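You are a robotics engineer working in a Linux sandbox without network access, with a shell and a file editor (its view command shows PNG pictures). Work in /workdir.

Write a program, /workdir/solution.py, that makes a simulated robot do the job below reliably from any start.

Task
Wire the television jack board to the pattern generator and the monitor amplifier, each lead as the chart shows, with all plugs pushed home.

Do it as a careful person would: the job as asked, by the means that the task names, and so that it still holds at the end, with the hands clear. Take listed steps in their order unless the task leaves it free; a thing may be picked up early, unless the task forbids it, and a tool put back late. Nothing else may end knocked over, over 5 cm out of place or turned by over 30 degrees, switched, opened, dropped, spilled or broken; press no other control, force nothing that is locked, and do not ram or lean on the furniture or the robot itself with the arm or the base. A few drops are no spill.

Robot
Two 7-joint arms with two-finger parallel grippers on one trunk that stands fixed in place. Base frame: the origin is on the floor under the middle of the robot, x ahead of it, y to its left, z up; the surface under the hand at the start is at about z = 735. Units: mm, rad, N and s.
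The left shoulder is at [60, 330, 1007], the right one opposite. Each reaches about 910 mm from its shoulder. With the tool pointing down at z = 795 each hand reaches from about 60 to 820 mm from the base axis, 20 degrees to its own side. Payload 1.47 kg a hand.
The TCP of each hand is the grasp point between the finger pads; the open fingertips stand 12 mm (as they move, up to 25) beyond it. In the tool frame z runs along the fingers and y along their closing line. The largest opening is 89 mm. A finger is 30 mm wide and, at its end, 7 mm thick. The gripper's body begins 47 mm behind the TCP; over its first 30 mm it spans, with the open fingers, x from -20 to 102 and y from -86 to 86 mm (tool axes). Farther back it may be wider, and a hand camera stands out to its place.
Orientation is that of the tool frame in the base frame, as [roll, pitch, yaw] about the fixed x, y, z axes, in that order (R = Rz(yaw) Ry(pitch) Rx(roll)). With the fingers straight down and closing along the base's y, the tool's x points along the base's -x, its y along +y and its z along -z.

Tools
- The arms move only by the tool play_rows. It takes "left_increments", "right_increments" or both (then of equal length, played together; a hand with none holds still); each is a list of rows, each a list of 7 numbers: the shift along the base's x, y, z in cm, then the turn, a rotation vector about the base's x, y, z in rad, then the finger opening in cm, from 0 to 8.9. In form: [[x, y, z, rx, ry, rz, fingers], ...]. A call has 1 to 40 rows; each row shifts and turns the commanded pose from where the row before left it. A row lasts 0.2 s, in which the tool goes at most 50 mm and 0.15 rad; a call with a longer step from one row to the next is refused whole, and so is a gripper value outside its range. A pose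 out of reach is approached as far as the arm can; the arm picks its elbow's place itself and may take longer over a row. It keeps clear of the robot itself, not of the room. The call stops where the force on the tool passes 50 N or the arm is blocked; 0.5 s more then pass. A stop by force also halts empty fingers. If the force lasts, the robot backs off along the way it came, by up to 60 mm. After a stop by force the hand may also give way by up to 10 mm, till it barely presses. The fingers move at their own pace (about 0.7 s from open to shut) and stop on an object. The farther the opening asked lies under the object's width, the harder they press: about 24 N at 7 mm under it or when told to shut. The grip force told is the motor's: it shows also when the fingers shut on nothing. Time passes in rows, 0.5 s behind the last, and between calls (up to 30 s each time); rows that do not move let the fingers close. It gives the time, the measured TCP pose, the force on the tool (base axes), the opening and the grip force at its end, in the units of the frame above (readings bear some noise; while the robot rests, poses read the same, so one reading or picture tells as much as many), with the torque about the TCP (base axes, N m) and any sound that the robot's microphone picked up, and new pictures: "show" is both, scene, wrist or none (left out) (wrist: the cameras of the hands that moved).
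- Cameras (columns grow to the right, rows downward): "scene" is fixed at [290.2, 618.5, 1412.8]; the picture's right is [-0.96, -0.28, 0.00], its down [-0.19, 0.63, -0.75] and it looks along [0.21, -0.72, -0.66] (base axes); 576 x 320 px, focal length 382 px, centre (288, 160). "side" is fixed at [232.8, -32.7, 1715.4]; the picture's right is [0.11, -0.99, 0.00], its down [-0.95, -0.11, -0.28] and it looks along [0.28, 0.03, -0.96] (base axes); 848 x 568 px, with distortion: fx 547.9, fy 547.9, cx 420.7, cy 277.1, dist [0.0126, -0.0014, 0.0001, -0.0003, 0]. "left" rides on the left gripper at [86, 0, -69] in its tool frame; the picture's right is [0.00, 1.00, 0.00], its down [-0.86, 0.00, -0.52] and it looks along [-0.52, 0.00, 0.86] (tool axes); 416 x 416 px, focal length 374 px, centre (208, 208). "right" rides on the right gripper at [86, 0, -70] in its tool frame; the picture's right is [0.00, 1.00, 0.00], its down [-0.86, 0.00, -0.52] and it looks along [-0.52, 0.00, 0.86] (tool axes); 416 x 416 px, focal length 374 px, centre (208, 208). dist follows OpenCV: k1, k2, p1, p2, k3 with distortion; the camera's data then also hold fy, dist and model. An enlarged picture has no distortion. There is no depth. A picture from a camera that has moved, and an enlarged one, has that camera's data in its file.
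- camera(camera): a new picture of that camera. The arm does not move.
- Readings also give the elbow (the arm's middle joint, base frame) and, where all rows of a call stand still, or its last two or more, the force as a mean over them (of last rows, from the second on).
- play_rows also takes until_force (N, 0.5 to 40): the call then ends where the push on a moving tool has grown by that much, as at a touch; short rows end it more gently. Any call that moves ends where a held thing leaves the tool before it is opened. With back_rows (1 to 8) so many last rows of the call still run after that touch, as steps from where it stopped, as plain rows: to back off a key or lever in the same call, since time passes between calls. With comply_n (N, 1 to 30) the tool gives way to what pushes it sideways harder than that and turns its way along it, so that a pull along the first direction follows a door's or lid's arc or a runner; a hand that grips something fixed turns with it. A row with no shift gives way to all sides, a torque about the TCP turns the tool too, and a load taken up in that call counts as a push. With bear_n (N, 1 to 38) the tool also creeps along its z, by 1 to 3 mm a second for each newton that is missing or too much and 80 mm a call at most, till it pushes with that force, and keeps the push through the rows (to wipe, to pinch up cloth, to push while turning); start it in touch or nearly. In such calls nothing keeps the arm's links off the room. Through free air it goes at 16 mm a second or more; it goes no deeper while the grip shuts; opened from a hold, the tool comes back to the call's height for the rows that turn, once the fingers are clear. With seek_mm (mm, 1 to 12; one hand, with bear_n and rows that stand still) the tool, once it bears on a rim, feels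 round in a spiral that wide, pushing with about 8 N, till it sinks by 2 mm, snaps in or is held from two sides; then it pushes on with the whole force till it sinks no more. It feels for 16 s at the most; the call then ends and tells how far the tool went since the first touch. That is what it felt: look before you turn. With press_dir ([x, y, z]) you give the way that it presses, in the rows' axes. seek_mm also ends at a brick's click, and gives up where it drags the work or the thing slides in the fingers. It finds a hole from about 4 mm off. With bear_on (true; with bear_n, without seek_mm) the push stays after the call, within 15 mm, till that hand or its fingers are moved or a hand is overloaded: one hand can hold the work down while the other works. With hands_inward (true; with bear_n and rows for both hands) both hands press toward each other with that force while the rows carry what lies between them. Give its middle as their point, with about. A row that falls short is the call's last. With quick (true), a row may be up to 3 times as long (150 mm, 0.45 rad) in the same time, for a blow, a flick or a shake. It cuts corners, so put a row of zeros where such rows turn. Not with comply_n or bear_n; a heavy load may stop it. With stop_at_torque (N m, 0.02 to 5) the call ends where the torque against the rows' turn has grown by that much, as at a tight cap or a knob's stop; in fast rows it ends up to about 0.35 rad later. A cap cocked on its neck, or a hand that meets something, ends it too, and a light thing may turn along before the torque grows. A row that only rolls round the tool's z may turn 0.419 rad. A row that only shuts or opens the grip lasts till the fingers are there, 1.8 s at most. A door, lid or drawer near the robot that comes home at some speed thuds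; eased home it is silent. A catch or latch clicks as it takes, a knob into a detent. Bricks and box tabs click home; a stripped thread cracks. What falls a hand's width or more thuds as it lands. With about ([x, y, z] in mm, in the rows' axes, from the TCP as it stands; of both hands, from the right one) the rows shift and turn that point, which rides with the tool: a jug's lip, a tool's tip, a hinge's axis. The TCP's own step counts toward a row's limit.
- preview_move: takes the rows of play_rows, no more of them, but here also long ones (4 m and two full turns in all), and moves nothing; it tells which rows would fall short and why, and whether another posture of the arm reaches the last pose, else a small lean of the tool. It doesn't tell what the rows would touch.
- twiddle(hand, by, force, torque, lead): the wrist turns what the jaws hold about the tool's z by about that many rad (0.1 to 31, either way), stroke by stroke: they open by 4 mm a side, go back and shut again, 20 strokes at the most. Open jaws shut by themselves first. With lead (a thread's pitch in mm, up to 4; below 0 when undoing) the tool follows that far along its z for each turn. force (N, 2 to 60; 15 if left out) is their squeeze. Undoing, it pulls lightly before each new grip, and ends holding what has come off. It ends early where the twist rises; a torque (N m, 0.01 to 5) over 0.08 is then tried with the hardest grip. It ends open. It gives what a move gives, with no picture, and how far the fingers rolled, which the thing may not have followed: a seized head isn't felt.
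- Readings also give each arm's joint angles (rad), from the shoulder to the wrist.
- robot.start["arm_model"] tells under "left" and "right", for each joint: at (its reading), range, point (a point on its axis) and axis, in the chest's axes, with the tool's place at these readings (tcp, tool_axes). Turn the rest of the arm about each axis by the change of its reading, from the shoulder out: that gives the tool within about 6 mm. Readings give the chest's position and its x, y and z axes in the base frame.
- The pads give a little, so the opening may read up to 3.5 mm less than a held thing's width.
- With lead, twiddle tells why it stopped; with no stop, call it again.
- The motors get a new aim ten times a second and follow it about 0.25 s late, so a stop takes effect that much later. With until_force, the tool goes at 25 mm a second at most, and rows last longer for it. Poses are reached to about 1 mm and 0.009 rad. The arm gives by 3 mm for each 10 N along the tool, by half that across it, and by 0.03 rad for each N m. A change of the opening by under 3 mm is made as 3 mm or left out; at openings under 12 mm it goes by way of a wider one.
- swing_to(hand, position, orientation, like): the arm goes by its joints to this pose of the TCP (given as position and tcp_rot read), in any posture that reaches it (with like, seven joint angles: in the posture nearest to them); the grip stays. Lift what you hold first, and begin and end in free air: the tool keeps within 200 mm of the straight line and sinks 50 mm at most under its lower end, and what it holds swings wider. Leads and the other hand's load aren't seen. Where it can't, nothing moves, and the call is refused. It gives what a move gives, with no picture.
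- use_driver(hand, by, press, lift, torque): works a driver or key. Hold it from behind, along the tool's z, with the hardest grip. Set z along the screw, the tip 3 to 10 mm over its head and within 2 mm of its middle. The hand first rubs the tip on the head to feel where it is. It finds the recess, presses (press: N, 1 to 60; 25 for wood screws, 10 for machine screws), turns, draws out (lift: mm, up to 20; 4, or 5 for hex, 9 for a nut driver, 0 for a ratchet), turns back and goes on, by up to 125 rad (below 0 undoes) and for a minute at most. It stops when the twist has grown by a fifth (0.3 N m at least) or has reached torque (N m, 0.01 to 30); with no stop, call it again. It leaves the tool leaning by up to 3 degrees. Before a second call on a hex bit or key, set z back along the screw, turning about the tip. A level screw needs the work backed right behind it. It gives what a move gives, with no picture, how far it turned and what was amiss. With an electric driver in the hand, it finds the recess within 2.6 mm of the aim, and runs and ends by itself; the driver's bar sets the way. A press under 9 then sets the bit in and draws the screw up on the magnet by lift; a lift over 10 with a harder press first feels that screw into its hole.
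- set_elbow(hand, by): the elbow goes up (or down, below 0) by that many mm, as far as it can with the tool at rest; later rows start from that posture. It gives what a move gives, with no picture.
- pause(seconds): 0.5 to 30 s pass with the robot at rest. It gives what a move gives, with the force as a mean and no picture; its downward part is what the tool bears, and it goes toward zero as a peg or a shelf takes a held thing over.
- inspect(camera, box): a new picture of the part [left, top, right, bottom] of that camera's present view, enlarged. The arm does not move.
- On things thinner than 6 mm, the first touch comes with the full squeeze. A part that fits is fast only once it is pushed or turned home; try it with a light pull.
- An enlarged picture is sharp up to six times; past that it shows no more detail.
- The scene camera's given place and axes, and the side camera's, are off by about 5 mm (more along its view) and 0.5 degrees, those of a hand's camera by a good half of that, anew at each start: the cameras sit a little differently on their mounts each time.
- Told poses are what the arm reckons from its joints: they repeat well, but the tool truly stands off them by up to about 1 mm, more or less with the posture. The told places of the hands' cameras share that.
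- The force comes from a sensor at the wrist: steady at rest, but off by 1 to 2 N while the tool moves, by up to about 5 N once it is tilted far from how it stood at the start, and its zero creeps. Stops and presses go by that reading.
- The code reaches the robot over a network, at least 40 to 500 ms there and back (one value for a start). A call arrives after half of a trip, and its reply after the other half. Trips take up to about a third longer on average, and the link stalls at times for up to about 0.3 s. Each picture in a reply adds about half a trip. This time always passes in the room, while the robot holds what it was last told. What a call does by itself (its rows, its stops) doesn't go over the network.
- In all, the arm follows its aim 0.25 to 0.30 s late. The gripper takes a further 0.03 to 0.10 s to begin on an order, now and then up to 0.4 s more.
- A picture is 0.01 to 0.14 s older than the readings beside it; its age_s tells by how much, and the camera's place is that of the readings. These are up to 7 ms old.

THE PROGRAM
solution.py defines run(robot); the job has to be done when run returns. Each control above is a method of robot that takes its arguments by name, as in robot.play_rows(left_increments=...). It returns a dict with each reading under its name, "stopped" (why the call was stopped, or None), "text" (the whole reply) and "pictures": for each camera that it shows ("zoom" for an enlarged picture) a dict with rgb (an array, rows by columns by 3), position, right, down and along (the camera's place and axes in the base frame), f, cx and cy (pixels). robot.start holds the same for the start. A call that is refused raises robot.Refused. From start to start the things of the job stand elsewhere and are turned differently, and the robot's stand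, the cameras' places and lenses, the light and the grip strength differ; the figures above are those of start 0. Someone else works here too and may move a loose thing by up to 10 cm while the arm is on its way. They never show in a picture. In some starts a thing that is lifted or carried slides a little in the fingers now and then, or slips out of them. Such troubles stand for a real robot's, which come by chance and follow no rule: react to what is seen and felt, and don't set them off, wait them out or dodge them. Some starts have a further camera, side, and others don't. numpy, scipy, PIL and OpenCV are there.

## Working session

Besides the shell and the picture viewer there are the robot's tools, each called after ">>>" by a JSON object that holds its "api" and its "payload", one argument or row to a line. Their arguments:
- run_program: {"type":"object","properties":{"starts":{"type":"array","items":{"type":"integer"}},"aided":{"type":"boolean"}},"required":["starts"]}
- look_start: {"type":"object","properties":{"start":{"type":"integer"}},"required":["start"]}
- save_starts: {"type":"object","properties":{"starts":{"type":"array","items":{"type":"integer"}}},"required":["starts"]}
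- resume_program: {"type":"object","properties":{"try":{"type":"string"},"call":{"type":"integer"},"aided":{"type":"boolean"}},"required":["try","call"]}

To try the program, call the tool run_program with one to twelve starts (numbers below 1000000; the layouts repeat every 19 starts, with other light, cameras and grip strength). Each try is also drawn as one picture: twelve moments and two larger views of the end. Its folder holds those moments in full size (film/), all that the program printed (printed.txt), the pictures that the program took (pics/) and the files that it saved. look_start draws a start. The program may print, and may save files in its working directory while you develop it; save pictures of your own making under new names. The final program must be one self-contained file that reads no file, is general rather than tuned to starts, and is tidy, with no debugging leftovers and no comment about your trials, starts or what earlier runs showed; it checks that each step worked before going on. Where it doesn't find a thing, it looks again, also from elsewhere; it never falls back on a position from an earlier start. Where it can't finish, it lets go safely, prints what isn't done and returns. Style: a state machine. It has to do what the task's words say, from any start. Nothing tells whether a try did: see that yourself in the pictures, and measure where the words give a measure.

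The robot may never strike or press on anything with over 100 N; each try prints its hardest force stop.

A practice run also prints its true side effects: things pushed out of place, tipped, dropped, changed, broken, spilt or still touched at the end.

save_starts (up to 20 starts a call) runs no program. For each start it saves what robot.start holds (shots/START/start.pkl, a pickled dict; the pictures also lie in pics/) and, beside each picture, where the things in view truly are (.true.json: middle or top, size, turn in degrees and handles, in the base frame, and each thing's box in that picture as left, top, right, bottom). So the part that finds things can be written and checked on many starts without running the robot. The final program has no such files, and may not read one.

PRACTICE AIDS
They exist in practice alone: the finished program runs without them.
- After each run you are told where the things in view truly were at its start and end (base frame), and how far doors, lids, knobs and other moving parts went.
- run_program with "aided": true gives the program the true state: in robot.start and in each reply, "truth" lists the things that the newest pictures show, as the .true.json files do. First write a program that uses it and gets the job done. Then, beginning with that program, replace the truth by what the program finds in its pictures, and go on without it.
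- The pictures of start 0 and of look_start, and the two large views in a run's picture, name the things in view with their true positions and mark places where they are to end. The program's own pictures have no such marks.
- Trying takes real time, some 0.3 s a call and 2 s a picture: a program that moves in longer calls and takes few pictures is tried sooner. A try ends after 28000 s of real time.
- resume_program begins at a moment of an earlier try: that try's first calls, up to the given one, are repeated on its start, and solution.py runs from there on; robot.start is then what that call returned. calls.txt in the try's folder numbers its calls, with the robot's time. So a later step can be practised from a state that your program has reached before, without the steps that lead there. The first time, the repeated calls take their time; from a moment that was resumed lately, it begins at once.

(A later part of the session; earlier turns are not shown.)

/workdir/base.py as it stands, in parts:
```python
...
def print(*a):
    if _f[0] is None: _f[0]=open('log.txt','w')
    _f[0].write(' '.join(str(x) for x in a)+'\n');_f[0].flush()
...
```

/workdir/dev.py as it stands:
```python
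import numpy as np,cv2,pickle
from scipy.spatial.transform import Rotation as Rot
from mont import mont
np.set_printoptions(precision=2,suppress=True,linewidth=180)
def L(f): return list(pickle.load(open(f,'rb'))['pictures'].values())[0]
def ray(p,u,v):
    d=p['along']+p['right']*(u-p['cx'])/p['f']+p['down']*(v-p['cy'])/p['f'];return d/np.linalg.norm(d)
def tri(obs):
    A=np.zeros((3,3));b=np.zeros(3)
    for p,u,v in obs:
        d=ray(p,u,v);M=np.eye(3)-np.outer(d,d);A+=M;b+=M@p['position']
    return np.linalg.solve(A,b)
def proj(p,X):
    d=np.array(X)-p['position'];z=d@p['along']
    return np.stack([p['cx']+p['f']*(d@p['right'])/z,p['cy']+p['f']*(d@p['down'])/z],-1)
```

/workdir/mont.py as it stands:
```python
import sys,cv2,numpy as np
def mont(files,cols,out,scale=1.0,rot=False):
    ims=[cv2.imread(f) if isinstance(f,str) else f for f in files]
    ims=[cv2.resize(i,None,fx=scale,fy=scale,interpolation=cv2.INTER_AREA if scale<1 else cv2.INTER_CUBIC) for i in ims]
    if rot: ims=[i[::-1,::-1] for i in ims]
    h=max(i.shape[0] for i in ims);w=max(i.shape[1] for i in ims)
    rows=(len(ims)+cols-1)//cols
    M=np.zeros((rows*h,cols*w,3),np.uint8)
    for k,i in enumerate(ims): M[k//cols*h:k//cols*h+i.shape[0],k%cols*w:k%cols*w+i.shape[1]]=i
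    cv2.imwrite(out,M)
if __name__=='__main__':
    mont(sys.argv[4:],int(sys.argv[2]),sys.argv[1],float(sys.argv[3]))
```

View /workdir/v/a.png

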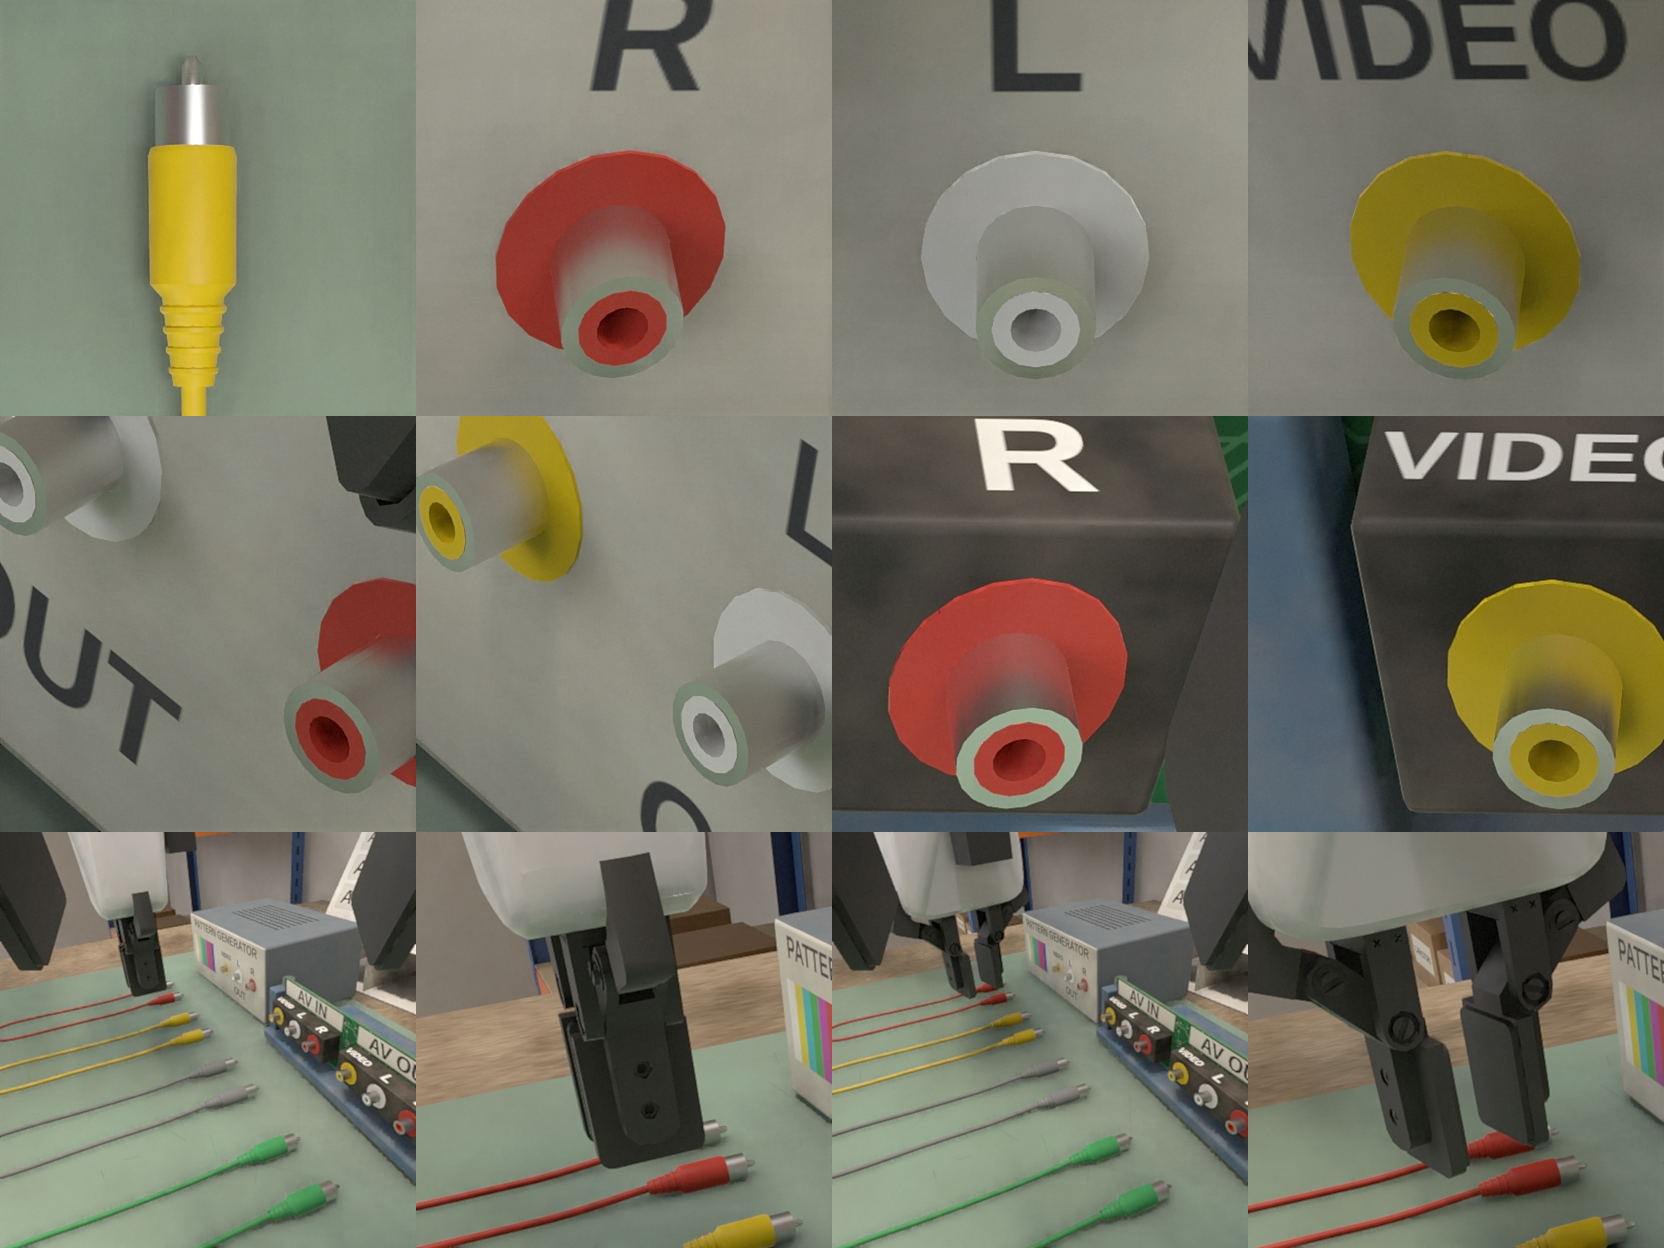

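```bash
cd /workdir; mkdir -p src; cat > src/vis0.py <<'E'
import numpy as np, cv2
from scipy.spatial.transform import Rotation
UP = np.array([0.0, 0.0, 1.0])

def unit(v):
    v = np.asarray(v, float)
    return v / (np.linalg.norm(v, axis=-1, keepdims=True) + 1e-12)

def heading(yaw, pitch=0.0):
    return np.array([np.cos(yaw) * np.cos(pitch), np.sin(yaw) * np.cos(pitch), np.sin(pitch)])

class Picture:
    def __init__(self, data, fix=np.zeros(6)):
        self.rgb = np.asarray(data["rgb"], np.float32)
        self.smooth = cv2.GaussianBlur(self.rgb, (0, 0), 1.2)
        self.f = float(data["f"])
        self.centre = np.array([data["cx"], data["cy"]], float) - 0.5
        self.told_origin = np.array(data["position"], float)
        self.told_axes = np.array([data["right"], data["down"], data["along"]], float)
        self.correct(fix)
    def correct(self, fix):
        self.origin = self.told_origin + fix[:3] @ self.told_axes
        self.axes = Rotation.from_rotvec(fix[3:6]).as_matrix() @ self.told_axes
    def project(self, points):
        local = (np.asarray(points, float) - self.origin) @ self.axes.T
        return self.centre + self.f * local[..., :2] / np.maximum(local[..., 2:], 1e-3)
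    def inside(self, pixels, margin=2):
        size = np.array(self.rgb.shape[1::-1])
        return np.all((pixels >= margin) & (pixels <= size - 1 - margin), axis=-1)
    def sample(self, pixels, image=None):
        pixels = np.asarray(pixels, np.float32)
        grid = pixels if pixels.ndim == 3 else pixels.reshape(1, -1, 2)
        out = cv2.remap(self.smooth if image is None else image, np.clip(grid,-1e4,1e4), None, cv2.INTER_LINEAR, borderMode=cv2.BORDER_REPLICATE)
        return out.reshape(pixels.shape[:-1] + out.shape[2:])

def fit_edges(outline, start, spread, pictures, reaches, noise=0.15, dbg=None):
    """outline(values, picture) -> points, tangents"""
    start, spread = np.array(start, float), np.array(spread, float)
    values = start.copy()
    for reach in reaches:
        found = []
        for pic in pictures:
            points, tangents, seen = outline(values, pic)
            at = pic.project(points)
            along = unit(pic.project(points + 0.05 * tangents) - at)
            normal = along[:, ::-1] * [1, -1]
            scale = pic.f / np.median((points - pic.origin) @ pic.axes[2])
            span = max(reach * scale, 2.5)
            steps = np.arange(-np.ceil(span) - 1, np.ceil(span) + 1.1, 0.5)
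            line = at[:, None] + steps[:, None] * normal[:, None]
            profile = sum(pic.sample(line + k * along[:, None]) for k in (-2, 0, 2)) / 3
            slope = np.linalg.norm(profile[:, 2:] - profile[:, :-2], axis=2)
            steps = steps[1:-1]
            peaks = (slope[:, 1:-1] >= slope[:, 2:]) & (slope[:, 1:-1] > slope[:, :-2])
            best = 1 + np.argmax(peaks * np.sqrt(slope[:, 1:-1]) * np.exp(-0.5 * (steps[1:-1] / span) ** 2), axis=1)
            low, mid, high = (slope[np.arange(len(at)), best + k] for k in (-1, 0, 1))
            offset = steps[best] + 0.25 * np.clip((low - high) / np.minimum(low - 2 * mid + high, -1e-6), -1, 1)
            seen = seen & pic.inside(at, 4)
            weight = seen * peaks.any(axis=1) * np.clip((mid - 1.0) / 4.0, 0, 1)
            found.append((at + offset[:, None] * normal, normal / scale, weight, seen))
        def misfit(v):
            out=[]
            for pic, (edge, normal, _, _) in zip(pictures, found):
                points = outline(v, pic)[0]
                out.append(((pic.project(points) - edge) * normal).sum(1))
            return np.concatenate(out)
        weight = np.concatenate([f[2] for f in found])
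        seen = np.concatenate([f[3] for f in found])
        error = misfit(values)
        jacobian = np.stack([(misfit(values + 0.01 * step) - error) / 0.01 for step in np.diag(spread)], axis=1)
        change = np.zeros(len(values))
        for width in np.array([1, 0.5, 0.3, 0.3]) * reach:
            trust = weight / (1 + ((error + jacobian @ change) / width) ** 2) ** 2 / noise ** 2
            normal_matrix = jacobian.T @ (jacobian * trust[:, None]) + np.eye(len(values))
            change = -np.linalg.solve(normal_matrix, jacobian.T @ (trust * error) + (values - start) / spread)
        values = values + change * spread
        error = error + jacobian @ change
    if dbg is not None: dbg.update(found=found,error=error,weight=weight,seen=seen,sd=spread*np.sqrt(np.diag(np.linalg.inv(normal_matrix))))
    return values, ((np.abs(error) < 0.2) & (weight>0.15)).sum() / max(seen.sum(),1)

def draw(outline,values,pics,dbg,scale=1):
    out=[]
    for pic,f in zip(pics,dbg['found']):
        im=np.ascontiguousarray((255*(pic.rgb[...,::-1]/255)**.6).astype(np.uint8))
        P,_,seen=outline(values,pic)
        for u,e,w,s in zip(pic.project(P),f[0],f[2],seen):
            if s and pic.inside(u):
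                if w>.15: cv2.circle(im,tuple(int(round(a)) for a in e),1,(255,0,255),-1)
                im[int(round(u[1])),int(round(u[0]))]=(255,255,0)
        out.append(im)
    return out

def ring(centre, axis, radius, angles):
    side = unit(np.cross(UP, axis))
    top = np.cross(axis, side)
    c, s = np.cos(angles)[:, None], np.sin(angles)[:, None]
    return centre + radius * (c * top + s * side), c * side - s * top
E
cat > t_sock.py <<'E'
import sys;sys.path.insert(0,'src')
from vis0 import *
from dev import *
d='runs/004_start0/'
def sock(mouth,axis,pic,g):
    a=np.linspace(0,2*np.pi,32,endpoint=False)
    fl=ring(mouth+g[0]*axis,axis,g[1],np.linspace(0,2*np.pi,64,endpoint=False))
    r=pic.origin-fl[0];hit=fl[0]+r*(-g[0]/(r@axis))[:,None]
    seen=np.linalg.norm(hit-mouth,axis=1)>5.2
    parts=[fl,ring(mouth,axis,g[2],a),ring(mouth,axis,g[3],a),ring(mouth+g[5]*axis,axis,g[4],a)]
    return np.vstack([p[0] for p in parts]),np.vstack([p[1] for p in parts]),np.r_[seen,np.ones(96,bool)]
def outline(v,pic):
    ax=heading(v[3]);sd=np.cross(UP,ax)
    parts=[sock(v[:3]+k*30*sd,ax,pic,v[4:]) for k in (-1,0,1)]
    return [np.concatenate(x) for x in zip(*parts)]
ims=[]
for names,x0 in (('b s05 s06 s07',[582,174.5,784]),('d s13 s14 s15',[582,35.5,784])):
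    pics=[Picture(L(d+x+'.pkl')) for x in names.split()]
    dbg={}
    v,q=fit_edges(outline,x0+[0,9.3,8.3,4.15,3.1,1.75,.2],[3,3,3,.03]+[.001]*6,pics[:1],[4,4,3,2,1,.5],dbg=dbg)
    print(v,q)
    v,q=fit_edges(outline,v,[3,3,3,.03]+[1]*6,pics[1:],[1,1,.5,.5,.3,.3],dbg=dbg)
    print(v,v[3],q,dbg['sd'])
    ims+=draw(outline,v,pics[1:],dbg)
mont(ims,3,'v/a.png',1,True)
E
python3 t_sock.py
```

```text
[581.8  174.99 781.87   0.     9.3    8.3    4.15   3.1    1.75   0.2 ] 0.24367816091954023
[578.94 174.94 784.89   0.     8.26   7.52   3.26   2.2    2.2   -0.04] 0.0030548829062629636 0.7465116279069768 [0.09 0.02 0.07 0.   0.05 0.02 0.04 0.03 0.03 0.05]
[579.89  36.19 783.89  -0.02   9.3    8.3    4.15   3.1    1.75   0.2 ] 0.2018348623853211
[579.86  35.87 783.67   0.     8.2    7.61   3.72   3.35   2.19  -0.12] 0.0017853347500986058 0.4097222222222222 [0.12 0.04 0.1  0.   0.08 0.03 0.05 0.04 0.05 0.08]
```

View /workdir/v/a.png

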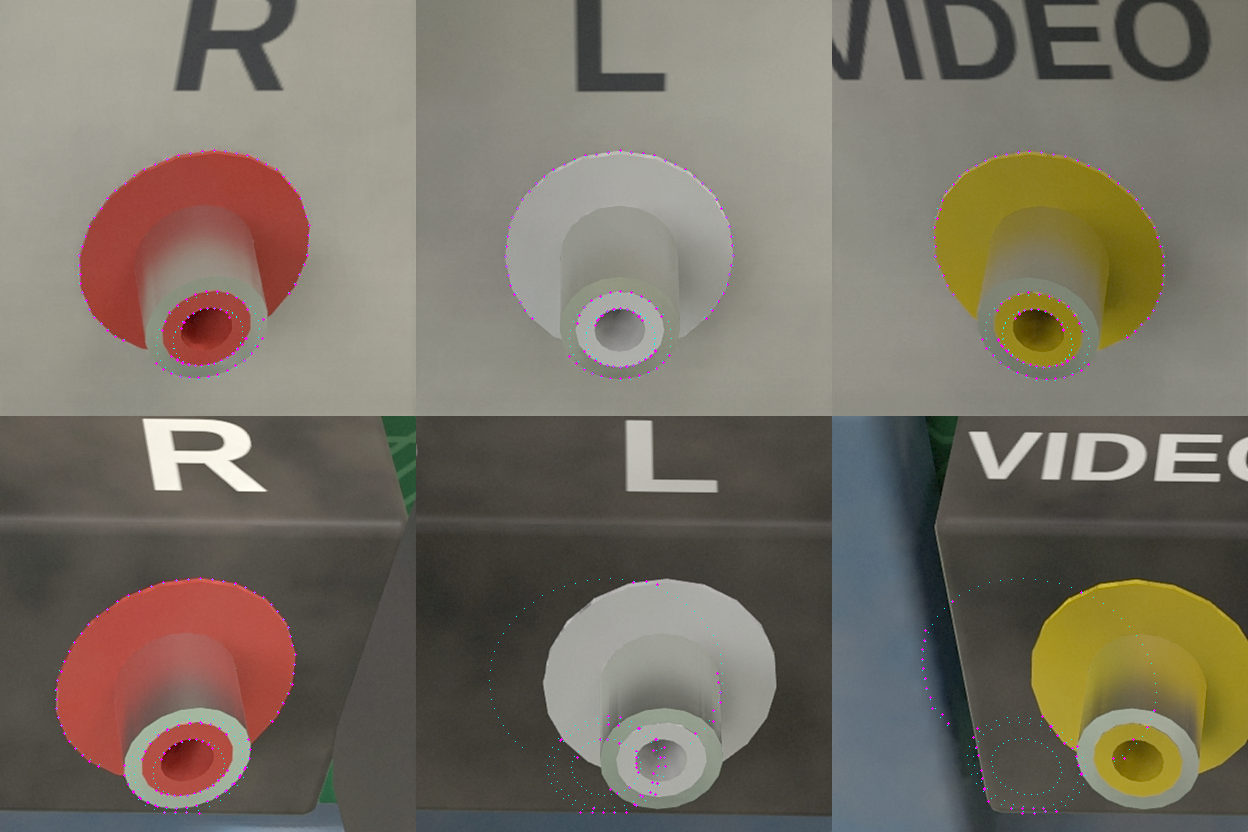

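```bash
cd /workdir; cat > t_sock.py <<'E'
import sys;sys.path.insert(0,'src')
from vis0 import *
from dev import *
d='runs/004_start0/'
def sock(mouth,axis,pic,g):
    a=np.linspace(0,2*np.pi,32,endpoint=False)
    fl=ring(mouth+g[0]*axis,axis,g[1],np.linspace(0,2*np.pi,64,endpoint=False))
    r=pic.origin-fl[0];hit=fl[0]+r*(-g[0]/(r@axis))[:,None]
    seen=np.linalg.norm(hit-mouth,axis=1)>5.2
    parts=[fl,ring(mouth,axis,g[2],a),ring(mouth,axis,g[3],a),ring(mouth+g[5]*axis,axis,g[4],a)]
    return np.vstack([p[0] for p in parts]),np.vstack([p[1] for p in parts]),np.r_[seen,np.ones(96,bool)]
def outline(v,pic):
    ax=heading(v[3]);sd=np.cross(UP,ax)
    parts=[sock(v[:3]+k*v[10]*sd,ax,pic,v[4:]) for k in (-1,0,1)]
    return [np.concatenate(x) for x in zip(*parts)]
G=[8.5,7.5,3.7,2.7,1.55,.0]
if __name__=='__main__':
  for names,x0,pitch in (('b s05 s06 s07',[578.7,174.9,785],30),('d s13 s14 s15',[579.6,31.9,784],26)):
    pics=[Picture(L(d+x+'.pkl')) for x in names.split()]
    dbg={}
    v,q=fit_edges(outline,x0+[0]+G+[pitch],[3,3,3,.03]+[.3]*6+[.001],pics[1:],[1,.5,.5,.3,.3],dbg=dbg)
    print(v,v[3],q,dbg['sd'])
  # hand-eye with SIFT
  from scipy.optimize import least_squares
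  res={}
  for s in (0,2,5):
   for h in ('left','right'):
    pics=[Picture(L('runs/003_start%d/%s_v%02d.pkl'%(s,h,k))) for k in range(12)]
    o={0:(0,0),2:(100,50),5:(-50,100)}[s]
    x0={(0,'left'):[579,175],(2,'left'):[679,222],(5,'left'):[533,273.5],(0,'right'):[581,-214.5],(2,'right'):[681,-164.5],(5,'right'):[532,-115]}[s,h]
    def ol(v,pic):
        pic.correct(v[11:17]);return outline(v,pic)
    best=None
    for dx in (0,3):
      for z in (784,787,790):
        v=np.array([x0[0]+dx,x0[1],z,0]+G+[30]+[0]*6)
        v,q=fit_edges(ol,v,[3,3,3,.03]+[.001]*13,pics[7:12],[3,2,1,.5])
        if best is None or q>best[1]: best=v,q
    v,q=fit_edges(ol,best[0],[5,5,5,.03]+[.001]*7+[3,3,3,.005,.005,.005],pics,[2,2,1.5,1,1,.7,.5,.5],dbg=dbg)
    print(s,h,best[0][:3],round(best[1],2),'|',v[:3],v[3].round(4),v[11:14],v[14:]*1000,round(q,2),dbg['sd'][11:14])
    res[s,h]=v
  pickle.dump(res,open('v/he.pkl','wb'))
E
time python3 t_sock.py
```

```text
[578.93 174.94 784.9    0.     8.26   7.52   3.28   2.21   2.19  -0.04  30.  ] 0.00299808189087869 0.7511627906976744 [0.09 0.02 0.07 0.   0.05 0.02 0.04 0.03 0.03 0.05 0.  ]
[578.48  32.49 785.37   0.     7.38   7.47   3.83   2.79   2.17  -0.79  26.  ] 0.0022791765058012415 0.9066985645933014 [0.08 0.02 0.06 0.   0.05 0.02 0.02 0.02 0.03 0.05 0.  ]
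0 left [582.65 174.89 785.54] 0.21 | [581.96 172.98 787.78] 0.0192 [-3.16  4.25 -4.01] [-23.19  -8.7    5.98] 0.23 [0.08 0.09 0.05]
0 right [ 580.86 -214.06  791.08] 0.2 | [ 582.49 -213.37  790.51] -0.0113 [2.21 5.77 4.06] [-25.32  10.09  -7.45] 0.22 [0.08 0.09 0.05]
2 left [680.48 222.07 790.24] 0.2 | [682.17 222.31 790.42] 0.0153 [-1.15  4.39  1.62] [-17.88  -6.5    9.16] 0.21 [0.09 0.11 0.05]
2 right [ 681.73 -164.47  787.61] 0.23 | [ 682.46 -164.9   791.16] -0.0082 [-0.1   6.51 -2.57] [-27.62   2.13  -0.32] 0.21 [0.08 0.09 0.06]
5 left [536.22 273.64 790.38] 0.22 | [534.67 272.81 789.47] -0.0063 [ 1.05 -1.26  0.96] [-2.45  9.07 -7.26] 0.21 [0.09 0.1  0.06]
5 right [ 532.92 -114.81  789.73] 0.22 | [ 532.08 -112.58  791.16] -0.004 [0.7  4.36 0.57] [-24.89  -8.65   1.71] 0.25 [0.08 0.09 0.05]
real	0m22.892s
user	0m27.857s
sys	0m0.148s
```

```bash
cd /workdir; sed -i 's/G=\[8.5,/G=[6.7,/; s/\[578.7,174.9,785\]/[580.5,174.9,785]/; s/\[579.6,31.9,784\]/[579.2,32.5,785.4]/' t_sock.py; time python3 t_sock.py
```

```text
[579.74 174.96 784.93   0.     7.38   7.52   3.86   2.81   1.61  -0.08  30.  ] 0.0028971775193378933 0.9953488372093023 [0.06 0.01 0.05 0.   0.05 0.02 0.02 0.02 0.02 0.04 0.  ]
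[578.48  32.49 785.38   0.     7.3    7.49   3.83   2.79   1.6   -0.07  26.  ] 0.0021841527343002655 1.0 [0.07 0.01 0.05 0.   0.05 0.02 0.02 0.02 0.02 0.04 0.  ]
0 left [580.3  174.66 791.62] 0.21 | [581.22 173.94 788.09] -0.0026 [-0.28 -1.88  2.7 ] [ 5.49  0.13 -3.03] 0.22 [0.08 0.11 0.06]
0 right [ 579.92 -213.98  792.93] 0.21 | [ 581.79 -214.41  790.31] -0.0098 [-1.72  4.43  4.25] [-23.97  -9.38  -9.27] 0.19 [0.09 0.1  0.05]
2 left [679.69 221.81 791.23] 0.2 | [682.27 221.64 790.92] 0.0186 [-1.97  5.94  2.53] [-26.16 -10.23   4.84] 0.22 [0.09 0.1  0.05]
2 right [ 681.24 -164.48  787.98] 0.19 | [ 682.27 -163.96  790.35] -0.019 [ 1.69  5.72 -2.1 ] [-26.03   8.52  -1.15] 0.19 [0.09 0.1  0.06]
5 left [536.24 273.38 791.07] 0.22 | [534.19 272.33 790.73] -0.0158 [1.29 2.95 2.09] [-26.25  12.17 -15.54] 0.24 [0.07 0.1  0.05]
5 right [ 531.96 -114.88  790.8 ] 0.22 | [ 532.49 -112.69  791.17] -0.0107 [1.96 5.9  0.91] [-33.05   0.21  -3.61] 0.26 [0.07 0.09 0.05]
real	0m23.439s
user	0m28.479s
sys	0m0.072s
```

```bash
cd /workdir; cat >> src/vis0.py <<'E'

def best_shift(pic, points, tangents, seen, reach):
    """The shift in pixels that lays an outline on the strongest edges, within reach (mm)."""
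    at = pic.project(points)
    normal = unit(pic.project(points + 0.05 * tangents) - at)[:, ::-1] * [1, -1]
    seen = seen & pic.inside(at)
    at, normal = at[seen], normal[seen].astype(np.float32)
    if len(at)<10: return np.zeros(2),0
    scale = pic.f / np.median((points - pic.origin) @ pic.axes[2])
    step = max(0.2 * scale, 0.5)
    image = cv2.GaussianBlur(pic.rgb, (0, 0), max(step, 1.0))
    steps = step * np.arange(-int(reach * scale / step), int(reach * scale / step) + 1)
    shifts = np.stack(np.meshgrid(steps, steps), -1).reshape(-1, 1, 2)
    slope = np.linalg.norm(pic.sample(at + shifts + step * normal, image) - pic.sample(at + shifts - step * normal, image), axis=2)
    score = np.sqrt(slope).mean(axis=1)
    return shifts[np.argmax(score), 0],score.max()
E
cat > t_he.py <<'E'
from t_sock import *
from scipy.optimize import least_squares
G=[7.3,7.5,3.85,2.8,1.6,0]
res={};dbg={}
for s in (0,2,5):
   for h in ('left','right'):
    pics=[Picture(L('runs/003_start%d/%s_v%02d.pkl'%(s,h,k))) for k in range(12)]
    x0={(0,'left'):[579,175],(2,'left'):[679,222],(5,'left'):[533,273.5],(0,'right'):[581,-214.5],(2,'right'):[681,-164.5],(5,'right'):[532,-115]}[s,h]
    obs=[]
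    for p in pics:
        for k in (-1,0,1):
            m=np.array([x0[0]+1,x0[1]+30*k,788])
            sh,sc=best_shift(p,*sock(m,heading(0),p,G),7)
            if sc>0: obs.append((p,k,p.project(m)+sh))
    def f(v):
        r=[]
        for p,k,u in obs:
            p.correct(v[4:]);r+=list(p.project(v[:3]+30*k*np.cross(UP,heading(v[3])))-u)
        return np.r_[r,v[7:]/.005]
    v=least_squares(f,x0+[788,0]+[0]*6,loss='cauchy',f_scale=2,x_scale=[1,1,1,.01,1,1,1,.01,.01,.01]).x
    def ol(v,pic):
        pic.correct(v[4:]);return outline(np.r_[v[:4],G,30],pic)
    v,q=fit_edges(ol,v,[5,5,5,.03]+[3,3,3,.005,.005,.005],pics,[.7,.5],dbg=dbg)
    print(s,h,v[:3],v[3].round(4),v[4:7],v[7:]*1000,round(q,2),np.median(np.abs(f(v))))
    e=[]
    for p in pics:
        p.correct(v[4:])
        w,q=fit_edges(lambda v,pic:outline(np.r_[v[:4],G,30],pic),v[:4],[2,2,2,.02],[p],[.7,.5,.4])
        e.append(w[:3]-v[:3])
    print(np.array(e).T.round(1))
    res[s,h]=v
pickle.dump(res,open('v/he.pkl','wb'))
E
time python3 t_he.py
```

```text
0 left [582.42 172.3  788.66] 0.0045 [-2.4   5.46 -3.98] [-26.89  -1.05  -0.26] 0.24 0.7346334480140229
[[-2.1 -1.1 -1.7 -1.4 -1.  -2.4 -0.6 -0.6  0.  -0.9 -1.2  0.3]
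 [ 0.  -0.8  0.4  1.5 -1.2 -0.2  0.1 -0.2  0.5 -0.5 -0.  -0. ]
 [ 1.3  1.1  2.1  3.6  3.2  3.8 -0.3  0.6  0.1  0.9  2.8 -0.4]]
0 right [ 583.45 -213.1   792.88] -0.0079 [0.48 9.95 4.64] [-37.24   0.18  -3.41] 0.23 0.8953920252833996
[[-3.2 -2.4 -1.9 -2.  -3.2 -2.   0.5 -0.3  0.5 -0.1 -1.3  0. ]
 [ 0.  -1.2  1.3  1.9 -2.1  0.3 -0.1  0.1  0.1 -0.5  0.1  0. ]
 [ 2.4  2.6  1.7  4.4  5.9  4.3 -0.5  0.2 -0.5  0.2  2.9  0. ]]
2 left [682.62 221.96 791.16] 0.0098 [-0.99  6.98  3.26] [-29.04  -4.21   2.23] 0.24 0.9415781961548078
[[-2.7 -1.5 -1.2 -1.4 -1.8 -1.5 -0.6 -0.7  0.7 -1.1 -1.1  0.2]
 [-0.2 -1.1  0.5  1.  -1.7 -0.2 -0.1 -0.2  0.3 -0.4 -0.  -0.1]
 [ 1.8  1.5  1.   1.9  3.9  3.  -0.1  0.4 -0.8  1.1  2.5 -0.2]]
2 right [ 682.82 -165.06  795.33] -0.0144 [-1.27 11.6  -3.28] [-42.57  -3.37  -2.96] 0.24 0.9107486805037013
[[-0.3 -1.7 -2.2 -2.4 -2.4 -1.7  1.  -0.4 -0.7 -0.2 -1.3  0.3]
 [-0.1 -1.3  1.4  2.4 -1.2 -0.1 -0.1  0.1  0.4 -0.4  0.3 -0. ]
 [ 0.4  1.7  1.9  4.8  4.   4.  -0.4  0.2  0.7  0.2  2.6 -0.3]]
5 left [533.98 272.81 790.85] -0.0021 [-0.02  2.11  1.55] [-20.7    3.99  -7.22] 0.22 1.1880613764648729
[[-0.8 -0.5 -2.4 -1.6 -2.3 -2.3 -0.1 -1.5  0.7 -0.8 -1.7  0. ]
 [ 0.  -0.8  1.1  1.5 -2.  -0.1  0.1 -0.2  0.5 -0.6 -0.2  0. ]
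 [ 0.8  0.3  2.   3.1  4.2  3.9 -0.2  0.9 -0.8  0.6  3.2  0. ]]
5 right [ 532.83 -112.53  791.85] -0.0046 [ 1.12  6.52 -0.04] [-33.42  -6.58   0.37] 0.26 0.7223475165571074
[[-3.7 -1.9 -1.8 -2.  -2.6 -2.3 -0.5 -0.6 -0.1  0.9 -1.2  0. ]
 [ 0.1 -0.8  1.4  2.2 -1.8  0.2  0.   0.1  0.4 -0.6  0.4  0. ]
 [ 2.7  1.4  1.6  4.1  5.1  4.4 -0.1  0.4  0.2 -0.8  2.9  0. ]]
real	0m12.027s
user	0m12.458s
sys	0m0.590s
```

```bash
cd /workdir; cat > t_he.py <<'E'
from t_sock import *
from scipy.optimize import least_squares
G=np.array([7.3,7.5,3.85,2.8,1.6,0])
res={};dbg={}
for s in (0,2,5):
   for h in ('left','right'):
    pics=[Picture(L('runs/003_start%d/%s_v%02d.pkl'%(s,h,k))) for k in range(12)]
    x0={(0,'left'):[579,175],(2,'left'):[679,222],(5,'left'):[533,273.5],(0,'right'):[581,-214.5],(2,'right'):[681,-164.5],(5,'right'):[532,-115]}[s,h]
    obs=[]
    for p in pics:
        for k in (-1,0,1):
            m=np.array([x0[0]+9,x0[1]+32*k,782])
            sh,sc=best_shift(p,*sock(m,heading(0),p,G*32/30),8)
            if sc>0: obs.append((p,k,p.project(m)+sh))
    def f(v):
        r=[]
        for p,k,u in obs:
            p.correct(v[4:]);r+=list(p.project(v[:3]+v[10]*k*np.cross(UP,heading(v[3])))-u)
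        return np.r_[r,v[7:10]/.005]
    v=least_squares(f,[x0[0]+9,x0[1]]+[782,0]+[0]*6+[32],loss='cauchy',f_scale=2,x_scale=[1,1,1,.01,1,1,1,.01,.01,.01,1]).x
    def ol(v,pic):
        pic.correct(v[4:]);return outline(np.r_[v[:4],G*v[10]/30,v[10]],pic)
    v,q=fit_edges(ol,v,[5,5,5,.03]+[3,3,3,.005,.005,.005,1],pics,[.7,.5],dbg=dbg)
    print(s,h,v[:3],v[3].round(4),v[4:7],v[7:10]*1000,v[10],round(q,2),np.median(np.abs(f(v))))
    e=[]
    for p in pics:
        p.correct(v[4:])
        w,q=fit_edges(lambda w,pic:outline(np.r_[w[:4],G*v[10]/30,v[10]],pic),v[:4],[2,2,2,.02],[p],[.7,.5,.4])
        e.append(w[:3]-v[:3])
    print(np.array(e).T.round(1))
    res[s,h]=v
pickle.dump(res,open('v/he.pkl','wb'))
E
time python3 t_he.py
```

```text
0 left [583.2  172.28 785.57] -0.0036 [-2.73 -2.27 -6.94] [ 5.11 -1.42 -5.04] 31.82927949488328 0.31 0.39786743499902855
[[ 1.1  0.9  0.5  0.3  0.8  0.1  1.4  0.2 -0.1  0.1  0.4 -0.6]
 [ 0.3  0.8 -0.8  0.1  0.5  0.1  0.1 -0.1  0.1 -0.1  0.1 -0.1]
 [-1.3 -1.3 -0.5  0.1 -0.  -0.7 -0.1 -0.2  0.2 -0.4 -0.2  0.3]]
0 right [ 584.27 -213.77  788.24] -0.0087 [1.07 0.82 2.11] [-0.95  4.93 -3.69] 32.13509351145809 0.44 0.35663863108345595
[[-0.2  0.1 -0.3  0.  -0.1  0.1 -0.5  0.1 -0.4  0.2 -0.1  0.4]
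 [-0.2  0.1  0.3 -0.  -0.1  0.   0.1  0.1 -0.1 -0.1  0.1 -0. ]
 [ 0.3  0.1 -0.   0.1  0.1 -0.1  0.3 -0.1  0.2 -0.   0.  -0.3]]
2 left [683.49 222.36 788.12] 0.0023 [-0.98  0.72  0.79] [-2.49 -4.54  0.42] 31.717715843122857 0.36 0.36224179863694417
[[ 0.2  0.6  0.   0.   0.5  0.6  0.1  0.2 -0.1  0.   0.4 -0.8]
 [-0.   0.2 -0.   0.1  0.4 -0.1  0.  -0.2  0.  -0.   0.   0. ]
 [-0.1 -0.6 -0.1 -0.1 -0.8 -0.9  0.1 -0.3 -0.1 -0.  -0.4  0.4]]
2 right [ 683.75 -165.65  789.05] -0.008 [-0.78  0.8  -5.72] [-2.35 -0.17 -1.43] 32.34681633915981 0.37 0.347750939776148
[[-0.4  0.4 -0.6 -0.1  0.5  0.4 -0.4  0.1 -0.   0.5  0.   0.5]
 [ 0.2 -0.4  0.4  0.1  0.6 -0.1 -0.   0.  -0.2  0.4  0.2 -0. ]
 [ 1.2  0.1  0.8  0.2 -1.  -0.6 -0.1 -0.  -0.  -0.3 -0.6 -0.2]]
5 left [535.06 273.02 787.59] -0.0115 [ 0.76 -4.28 -0.78] [  4.77   7.97 -14.36] 31.885616237711638 0.36 0.375285901488553
[[ 0.  -0.3  0.4  0.6 -0.1  0.2  0.2 -0.1 -0.4  0.3  0.2 -0.1]
 [-0.7 -0.7 -0.4 -0.5  0.1 -0.2  0.2  0.   0.  -0.1  0.1 -0.1]
 [ 0.3 -0.1 -0.6 -0.9  0.2 -0.5 -0.1  0.   0.1  0.1  0.1  0.1]]
5 right [ 533.68 -112.9   787.24] -0.0008 [ 1.22 -2.44 -2.01] [ 1.66 -5.64  2.89] 31.96500931170825 0.51 0.25320872219559476
[[ 0.2  0.1  0.1  0.  -0.3 -0.1 -0.   0.1 -0.  -0.2  0.   0.1]
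 [-0.3  0.   0.1 -0.2 -0.1  0.  -0.  -0.1  0.   0.1  0.1 -0. ]
 [ 0.3 -0.3  0.1 -0.2  0.8  0.  -0.1 -0.1  0.1  0.3 -0.1 -0.2]]
real	0m14.386s
user	0m14.999s
sys	0m0.666s
```

```bash
cd /workdir; cat > t_he2.py <<'E'
from t_sock import *
from scipy.optimize import least_squares
G=np.array([7.3,7.5,3.85,2.8,1.6,0])*32/30
res=pickle.load(open('v/he.pkl','rb'));dbg={};out={}
for (s,h),v in res.items():
    pics=[Picture(L('runs/003_start%d/%s_v%02d.pkl'%(s,h,k)),v[4:]) for k in range(12)]
    obs=[]
    for i,p in enumerate(pics):
        for k in (-1,0,1):
            m=v[:3]+[0,32*k,0]
            def ol(w,pic):
                a=sock(m+w@pic.axes[:2],heading(0),pic,G);a[2][64:]=0;return a
            w,q=fit_edges(ol,[0,0],[1,1],[p],[1,.7,.5])
            if q>.5: obs.append((p,k,p.project(m+w@p.axes[:2]),i))
    for name,fs,ks,ps in (('fixed',1e-6,1e-6,1e-4),('f',.05,1e-6,1e-4),('k',1e-6,.3,1e-4),('pitch',1e-6,1e-6,1)):
      def f(v):
        r=[]
        for p,k,u,i in obs:
            p.correct(v[4:]);a=(p.project(v[:3]+v[13+3*i:16+3*i]+v[10]*k*np.cross(UP,heading(v[3])))-p.centre)
            r+=list((a*(1+v[11]+v[12]*(a@a)/p.f**2)+p.centre-u)/.1)
        return np.r_[r,v[7:10]/.005,(v[10]-32)/ps,v[11]/fs,v[12]/ks,v[13:]/.3]
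      r=least_squares(f,np.r_[v[:10],32,0,0,np.zeros(36)],x_scale=[1,1,1,.01,1,1,1,.01,.01,.01,1,.01,.01]+[1]*36);w=r.x
      print(s,h,name,len(obs),w[:3],w[3].round(4),w[4:7],w[7:10]*1000,w[10].round(2),w[11:13]*100,'cost %.0f'%r.cost,'px %.2f'%(r.fun[:2*len(obs)].std()*.1),'kin %.2f'%w[13:].std())
      out[s,h,name]=w
pickle.dump(out,open('v/he2.pkl','wb'))
E
time python3 t_he2.py
```

```text
0 left fixed 28 [583.45 172.35 785.67] 0.0025 [-3.99 -0.38 -7.72] [-4.27 -8.33 -0.34] 32.0 [-0.  0.] cost 152 px 0.21 kin 0.33
0 left f 28 [583.61 172.33 785.88] 0.0026 [-3.97 -0.11 -4.96] [-4.5  -8.25 -0.32] 32.0 [-1.8  0. ] cost 148 px 0.21 kin 0.33
0 left k 28 [583.46 172.31 785.58] 0.0023 [-4.08 -0.46 -7.78] [-4.13 -8.64 -0.62] 32.0 [-0.    0.68] cost 151 px 0.21 kin 0.33
0 left pitch 28 [583.09 172.3  786.25] 0.0027 [-3.93  0.16 -6.49] [-5.25 -8.46 -0.22] 31.61 [-0.  0.] cost 144 px 0.21 kin 0.30
0 right fixed 33 [ 584.34 -213.81  788.51] -0.0078 [1.09 1.96 2.14] [-6.89  5.22 -4.23] 32.0 [ 0. -0.] cost 22 px 0.07 kin 0.17
0 right f 33 [ 584.28 -213.81  788.4 ] -0.0078 [1.11 1.82 1.  ] [-6.7   5.29 -4.24] 32.0 [ 0.79 -0.  ] cost 21 px 0.06 kin 0.16
0 right k 33 [ 584.34 -213.83  788.55] -0.0079 [1.06 1.99 2.17] [-6.91  5.13 -4.34] 32.0 [ 0.  -0.3] cost 22 px 0.07 kin 0.17
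0 right pitch 33 [ 584.4  -213.81  788.41] -0.0078 [1.11 1.88 1.96] [-6.78  5.23 -4.24] 32.06 [ 0. -0.] cost 22 px 0.06 kin 0.17
2 left fixed 22 [683.33 222.09 788.93] 0.0063 [-0.79  0.7   0.73] [ 1.79 -1.48  2.52] 32.0 [-0.  0.] cost 198 px 0.29 kin 0.29
2 left f 22 [683.58 222.18 788.93] 0.0037 [-0.74  1.26  9.42] [-0.79 -2.39  1.02] 32.0 [-5.94 -0.  ] cost 178 px 0.28 kin 0.23
2 left k 22 [683.34 222.11 788.86] 0.0059 [-0.78  0.66  0.6 ] [ 1.76 -1.56  2.21] 32.0 [-0.    0.73] cost 197 px 0.29 kin 0.27
2 left pitch 22 [683.39 222.08 788.83] 0.0063 [-0.78  0.6   0.58] [ 1.99 -1.33  2.44] 32.06 [-0.  0.] cost 198 px 0.29 kin 0.29
2 right fixed 35 [ 683.53 -165.02  789.46] -0.002 [-1.26  0.85 -4.82] [-2.56 -5.35  2.52] 32.0 [ 0. -0.] cost 66 px 0.10 kin 0.37
2 right f 35 [ 683.47 -165.05  789.36] -0.0021 [-1.3   0.72 -5.83] [-2.36 -5.34  2.5 ] 32.0 [ 0.67 -0.  ] cost 65 px 0.10 kin 0.37
2 right k 35 [ 683.53 -165.08  789.58] -0.0023 [-1.36  0.94 -4.75] [-2.62 -5.63  2.24] 32.0 [ 0.  -0.8] cost 64 px 0.10 kin 0.36
2 right pitch 35 [ 683.78 -165.09  789.04] -0.0021 [-1.25  0.5  -5.7 ] [-2.09 -5.3   2.5 ] 32.27 [-0. -0.] cost 61 px 0.10 kin 0.34
5 left fixed 30 [534.97 273.26 787.48] -0.0037 [ 0.53 -4.65 -0.6 ] [ 6.78  5.32 -7.2 ] 32.0 [-0.  0.] cost 279 px 0.30 kin 0.25
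5 left f 30 [535.03 273.24 787.54] -0.0036 [ 0.51 -4.51  0.66] [ 6.42  5.31 -7.18] 32.0 [-0.83 -0.  ] cost 278 px 0.30 kin 0.26
5 left k 30 [534.97 273.26 787.48] -0.0037 [ 0.53 -4.66 -0.6 ] [ 6.78  5.32 -7.2 ] 32.0 [-0.    0.01] cost 279 px 0.30 kin 0.25
5 left pitch 30 [534.99 273.26 787.45] -0.0037 [ 0.53 -4.68 -0.68] [ 6.82  5.33 -7.2 ] 32.02 [-0.  0.] cost 279 px 0.30 kin 0.25
5 right fixed 34 [ 533.7  -113.06  787.8 ] -0.0044 [ 1.52 -1.8  -2.66] [-0.41 -3.44 -0.  ] 32.0 [0. 0.] cost 46 px 0.11 kin 0.15
5 right f 34 [ 533.68 -113.07  787.76] -0.0044 [ 1.51 -1.84 -2.99] [-0.33 -3.43 -0.01] 32.0 [0.22 0.  ] cost 46 px 0.11 kin 0.14
5 right k 34 [ 533.69 -113.    787.66] -0.0042 [ 1.63 -1.91 -2.73] [-0.34 -3.09  0.26] 32.0 [0.   0.83] cost 44 px 0.11 kin 0.17
5 right pitch 34 [ 533.71 -113.06  787.77] -0.0044 [ 1.52 -1.82 -2.7 ] [-0.39 -3.44 -0.  ] 32.01 [0. 0.] cost 46 px 0.11 kin 0.15
real	0m8.593s
user	0m14.725s
sys	0m0.124s
```

```bash
cd /workdir; cat > t_fin.py <<'E'
from t_sock import *
import re
he=pickle.load(open('v/he2.pkl','rb'))
# mount from logs
M=[]
for s in (0,2,5):
    txt=open('runs/003_start%d/printed.txt'%s).read()
    for h in ('left','right'):
        ls=[l for l in txt.split('\n') if l.startswith(h)][5:21]
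        for k,l in enumerate(ls):
            a=re.findall(r'\[[^\]]*\]',l);p=np.array(eval(a[0]));R=Rot.from_euler('xyz',eval(a[1])).as_matrix()
            c=L('runs/003_start%d/%s_v%02d.pkl'%(s,h,k))
            M.append(np.r_[R.T@(c['position']-p),R.T@c['along']*1000,R.T@c['right']*1000])
        print(s,h,np.mean(M[-16:],0),np.std(M[-16:],0))
MP=np.mean(M,0)[:3];al=np.mean(M,0)[3:6]/1000;print(MP,np.arctan2(-al[0],al[2]))
pics={}
ims=[]
for s,h in ((0,'right'),(5,'right')):
  for w in (13,35,60):
    p=Picture(L('runs/003_start%d/%s_f%db.pkl'%(s,h,w)))
    im=(255*(p.rgb[60:300,:,::-1]/255)**.45).astype(np.uint8);ims.append(im)
mont(ims,3,'v/a.png',1.4)
E
python3 t_fin.py
```

```text
0 left [  85.58    0.68  -68.8  -517.16   -0.97  855.88   -0.86 1000.01    0.61] [0.32 0.14 0.24 0.43 0.5  0.26 0.57 0.02 0.54]
0 right [  86.61   -0.26  -69.3  -517.34   -0.93  855.77   -0.77 1000.01    0.63] [0.19 0.25 0.17 0.84 0.47 0.51 0.77 0.03 0.6 ]
2 left [  86.75    0.55  -70.04 -518.09   -0.06  855.33    0.16 1000.      0.18] [0.32 0.34 0.19 0.64 1.23 0.41 0.8  0.02 1.12]
2 right [  86.23   -0.19  -69.26 -518.3    -0.03  855.22    0.31 1000.01    0.25] [0.27 0.22 0.21 0.74 1.06 0.44 0.8  0.01 0.98]
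5 left [  85.83   -0.39  -69.87 -515.7    -0.11  856.77    0.22 1000.01    0.26] [0.32 0.17 0.1  0.73 0.99 0.43 0.58 0.02 1.11]
5 right [  86.44    0.14  -69.38 -516.2    -0.09  856.47    0.75 1000.      0.56] [0.3  0.24 0.19 0.64 0.88 0.38 0.88 0.03 0.97]
[ 86.24   0.09 -69.44] 0.5434977959544414
```

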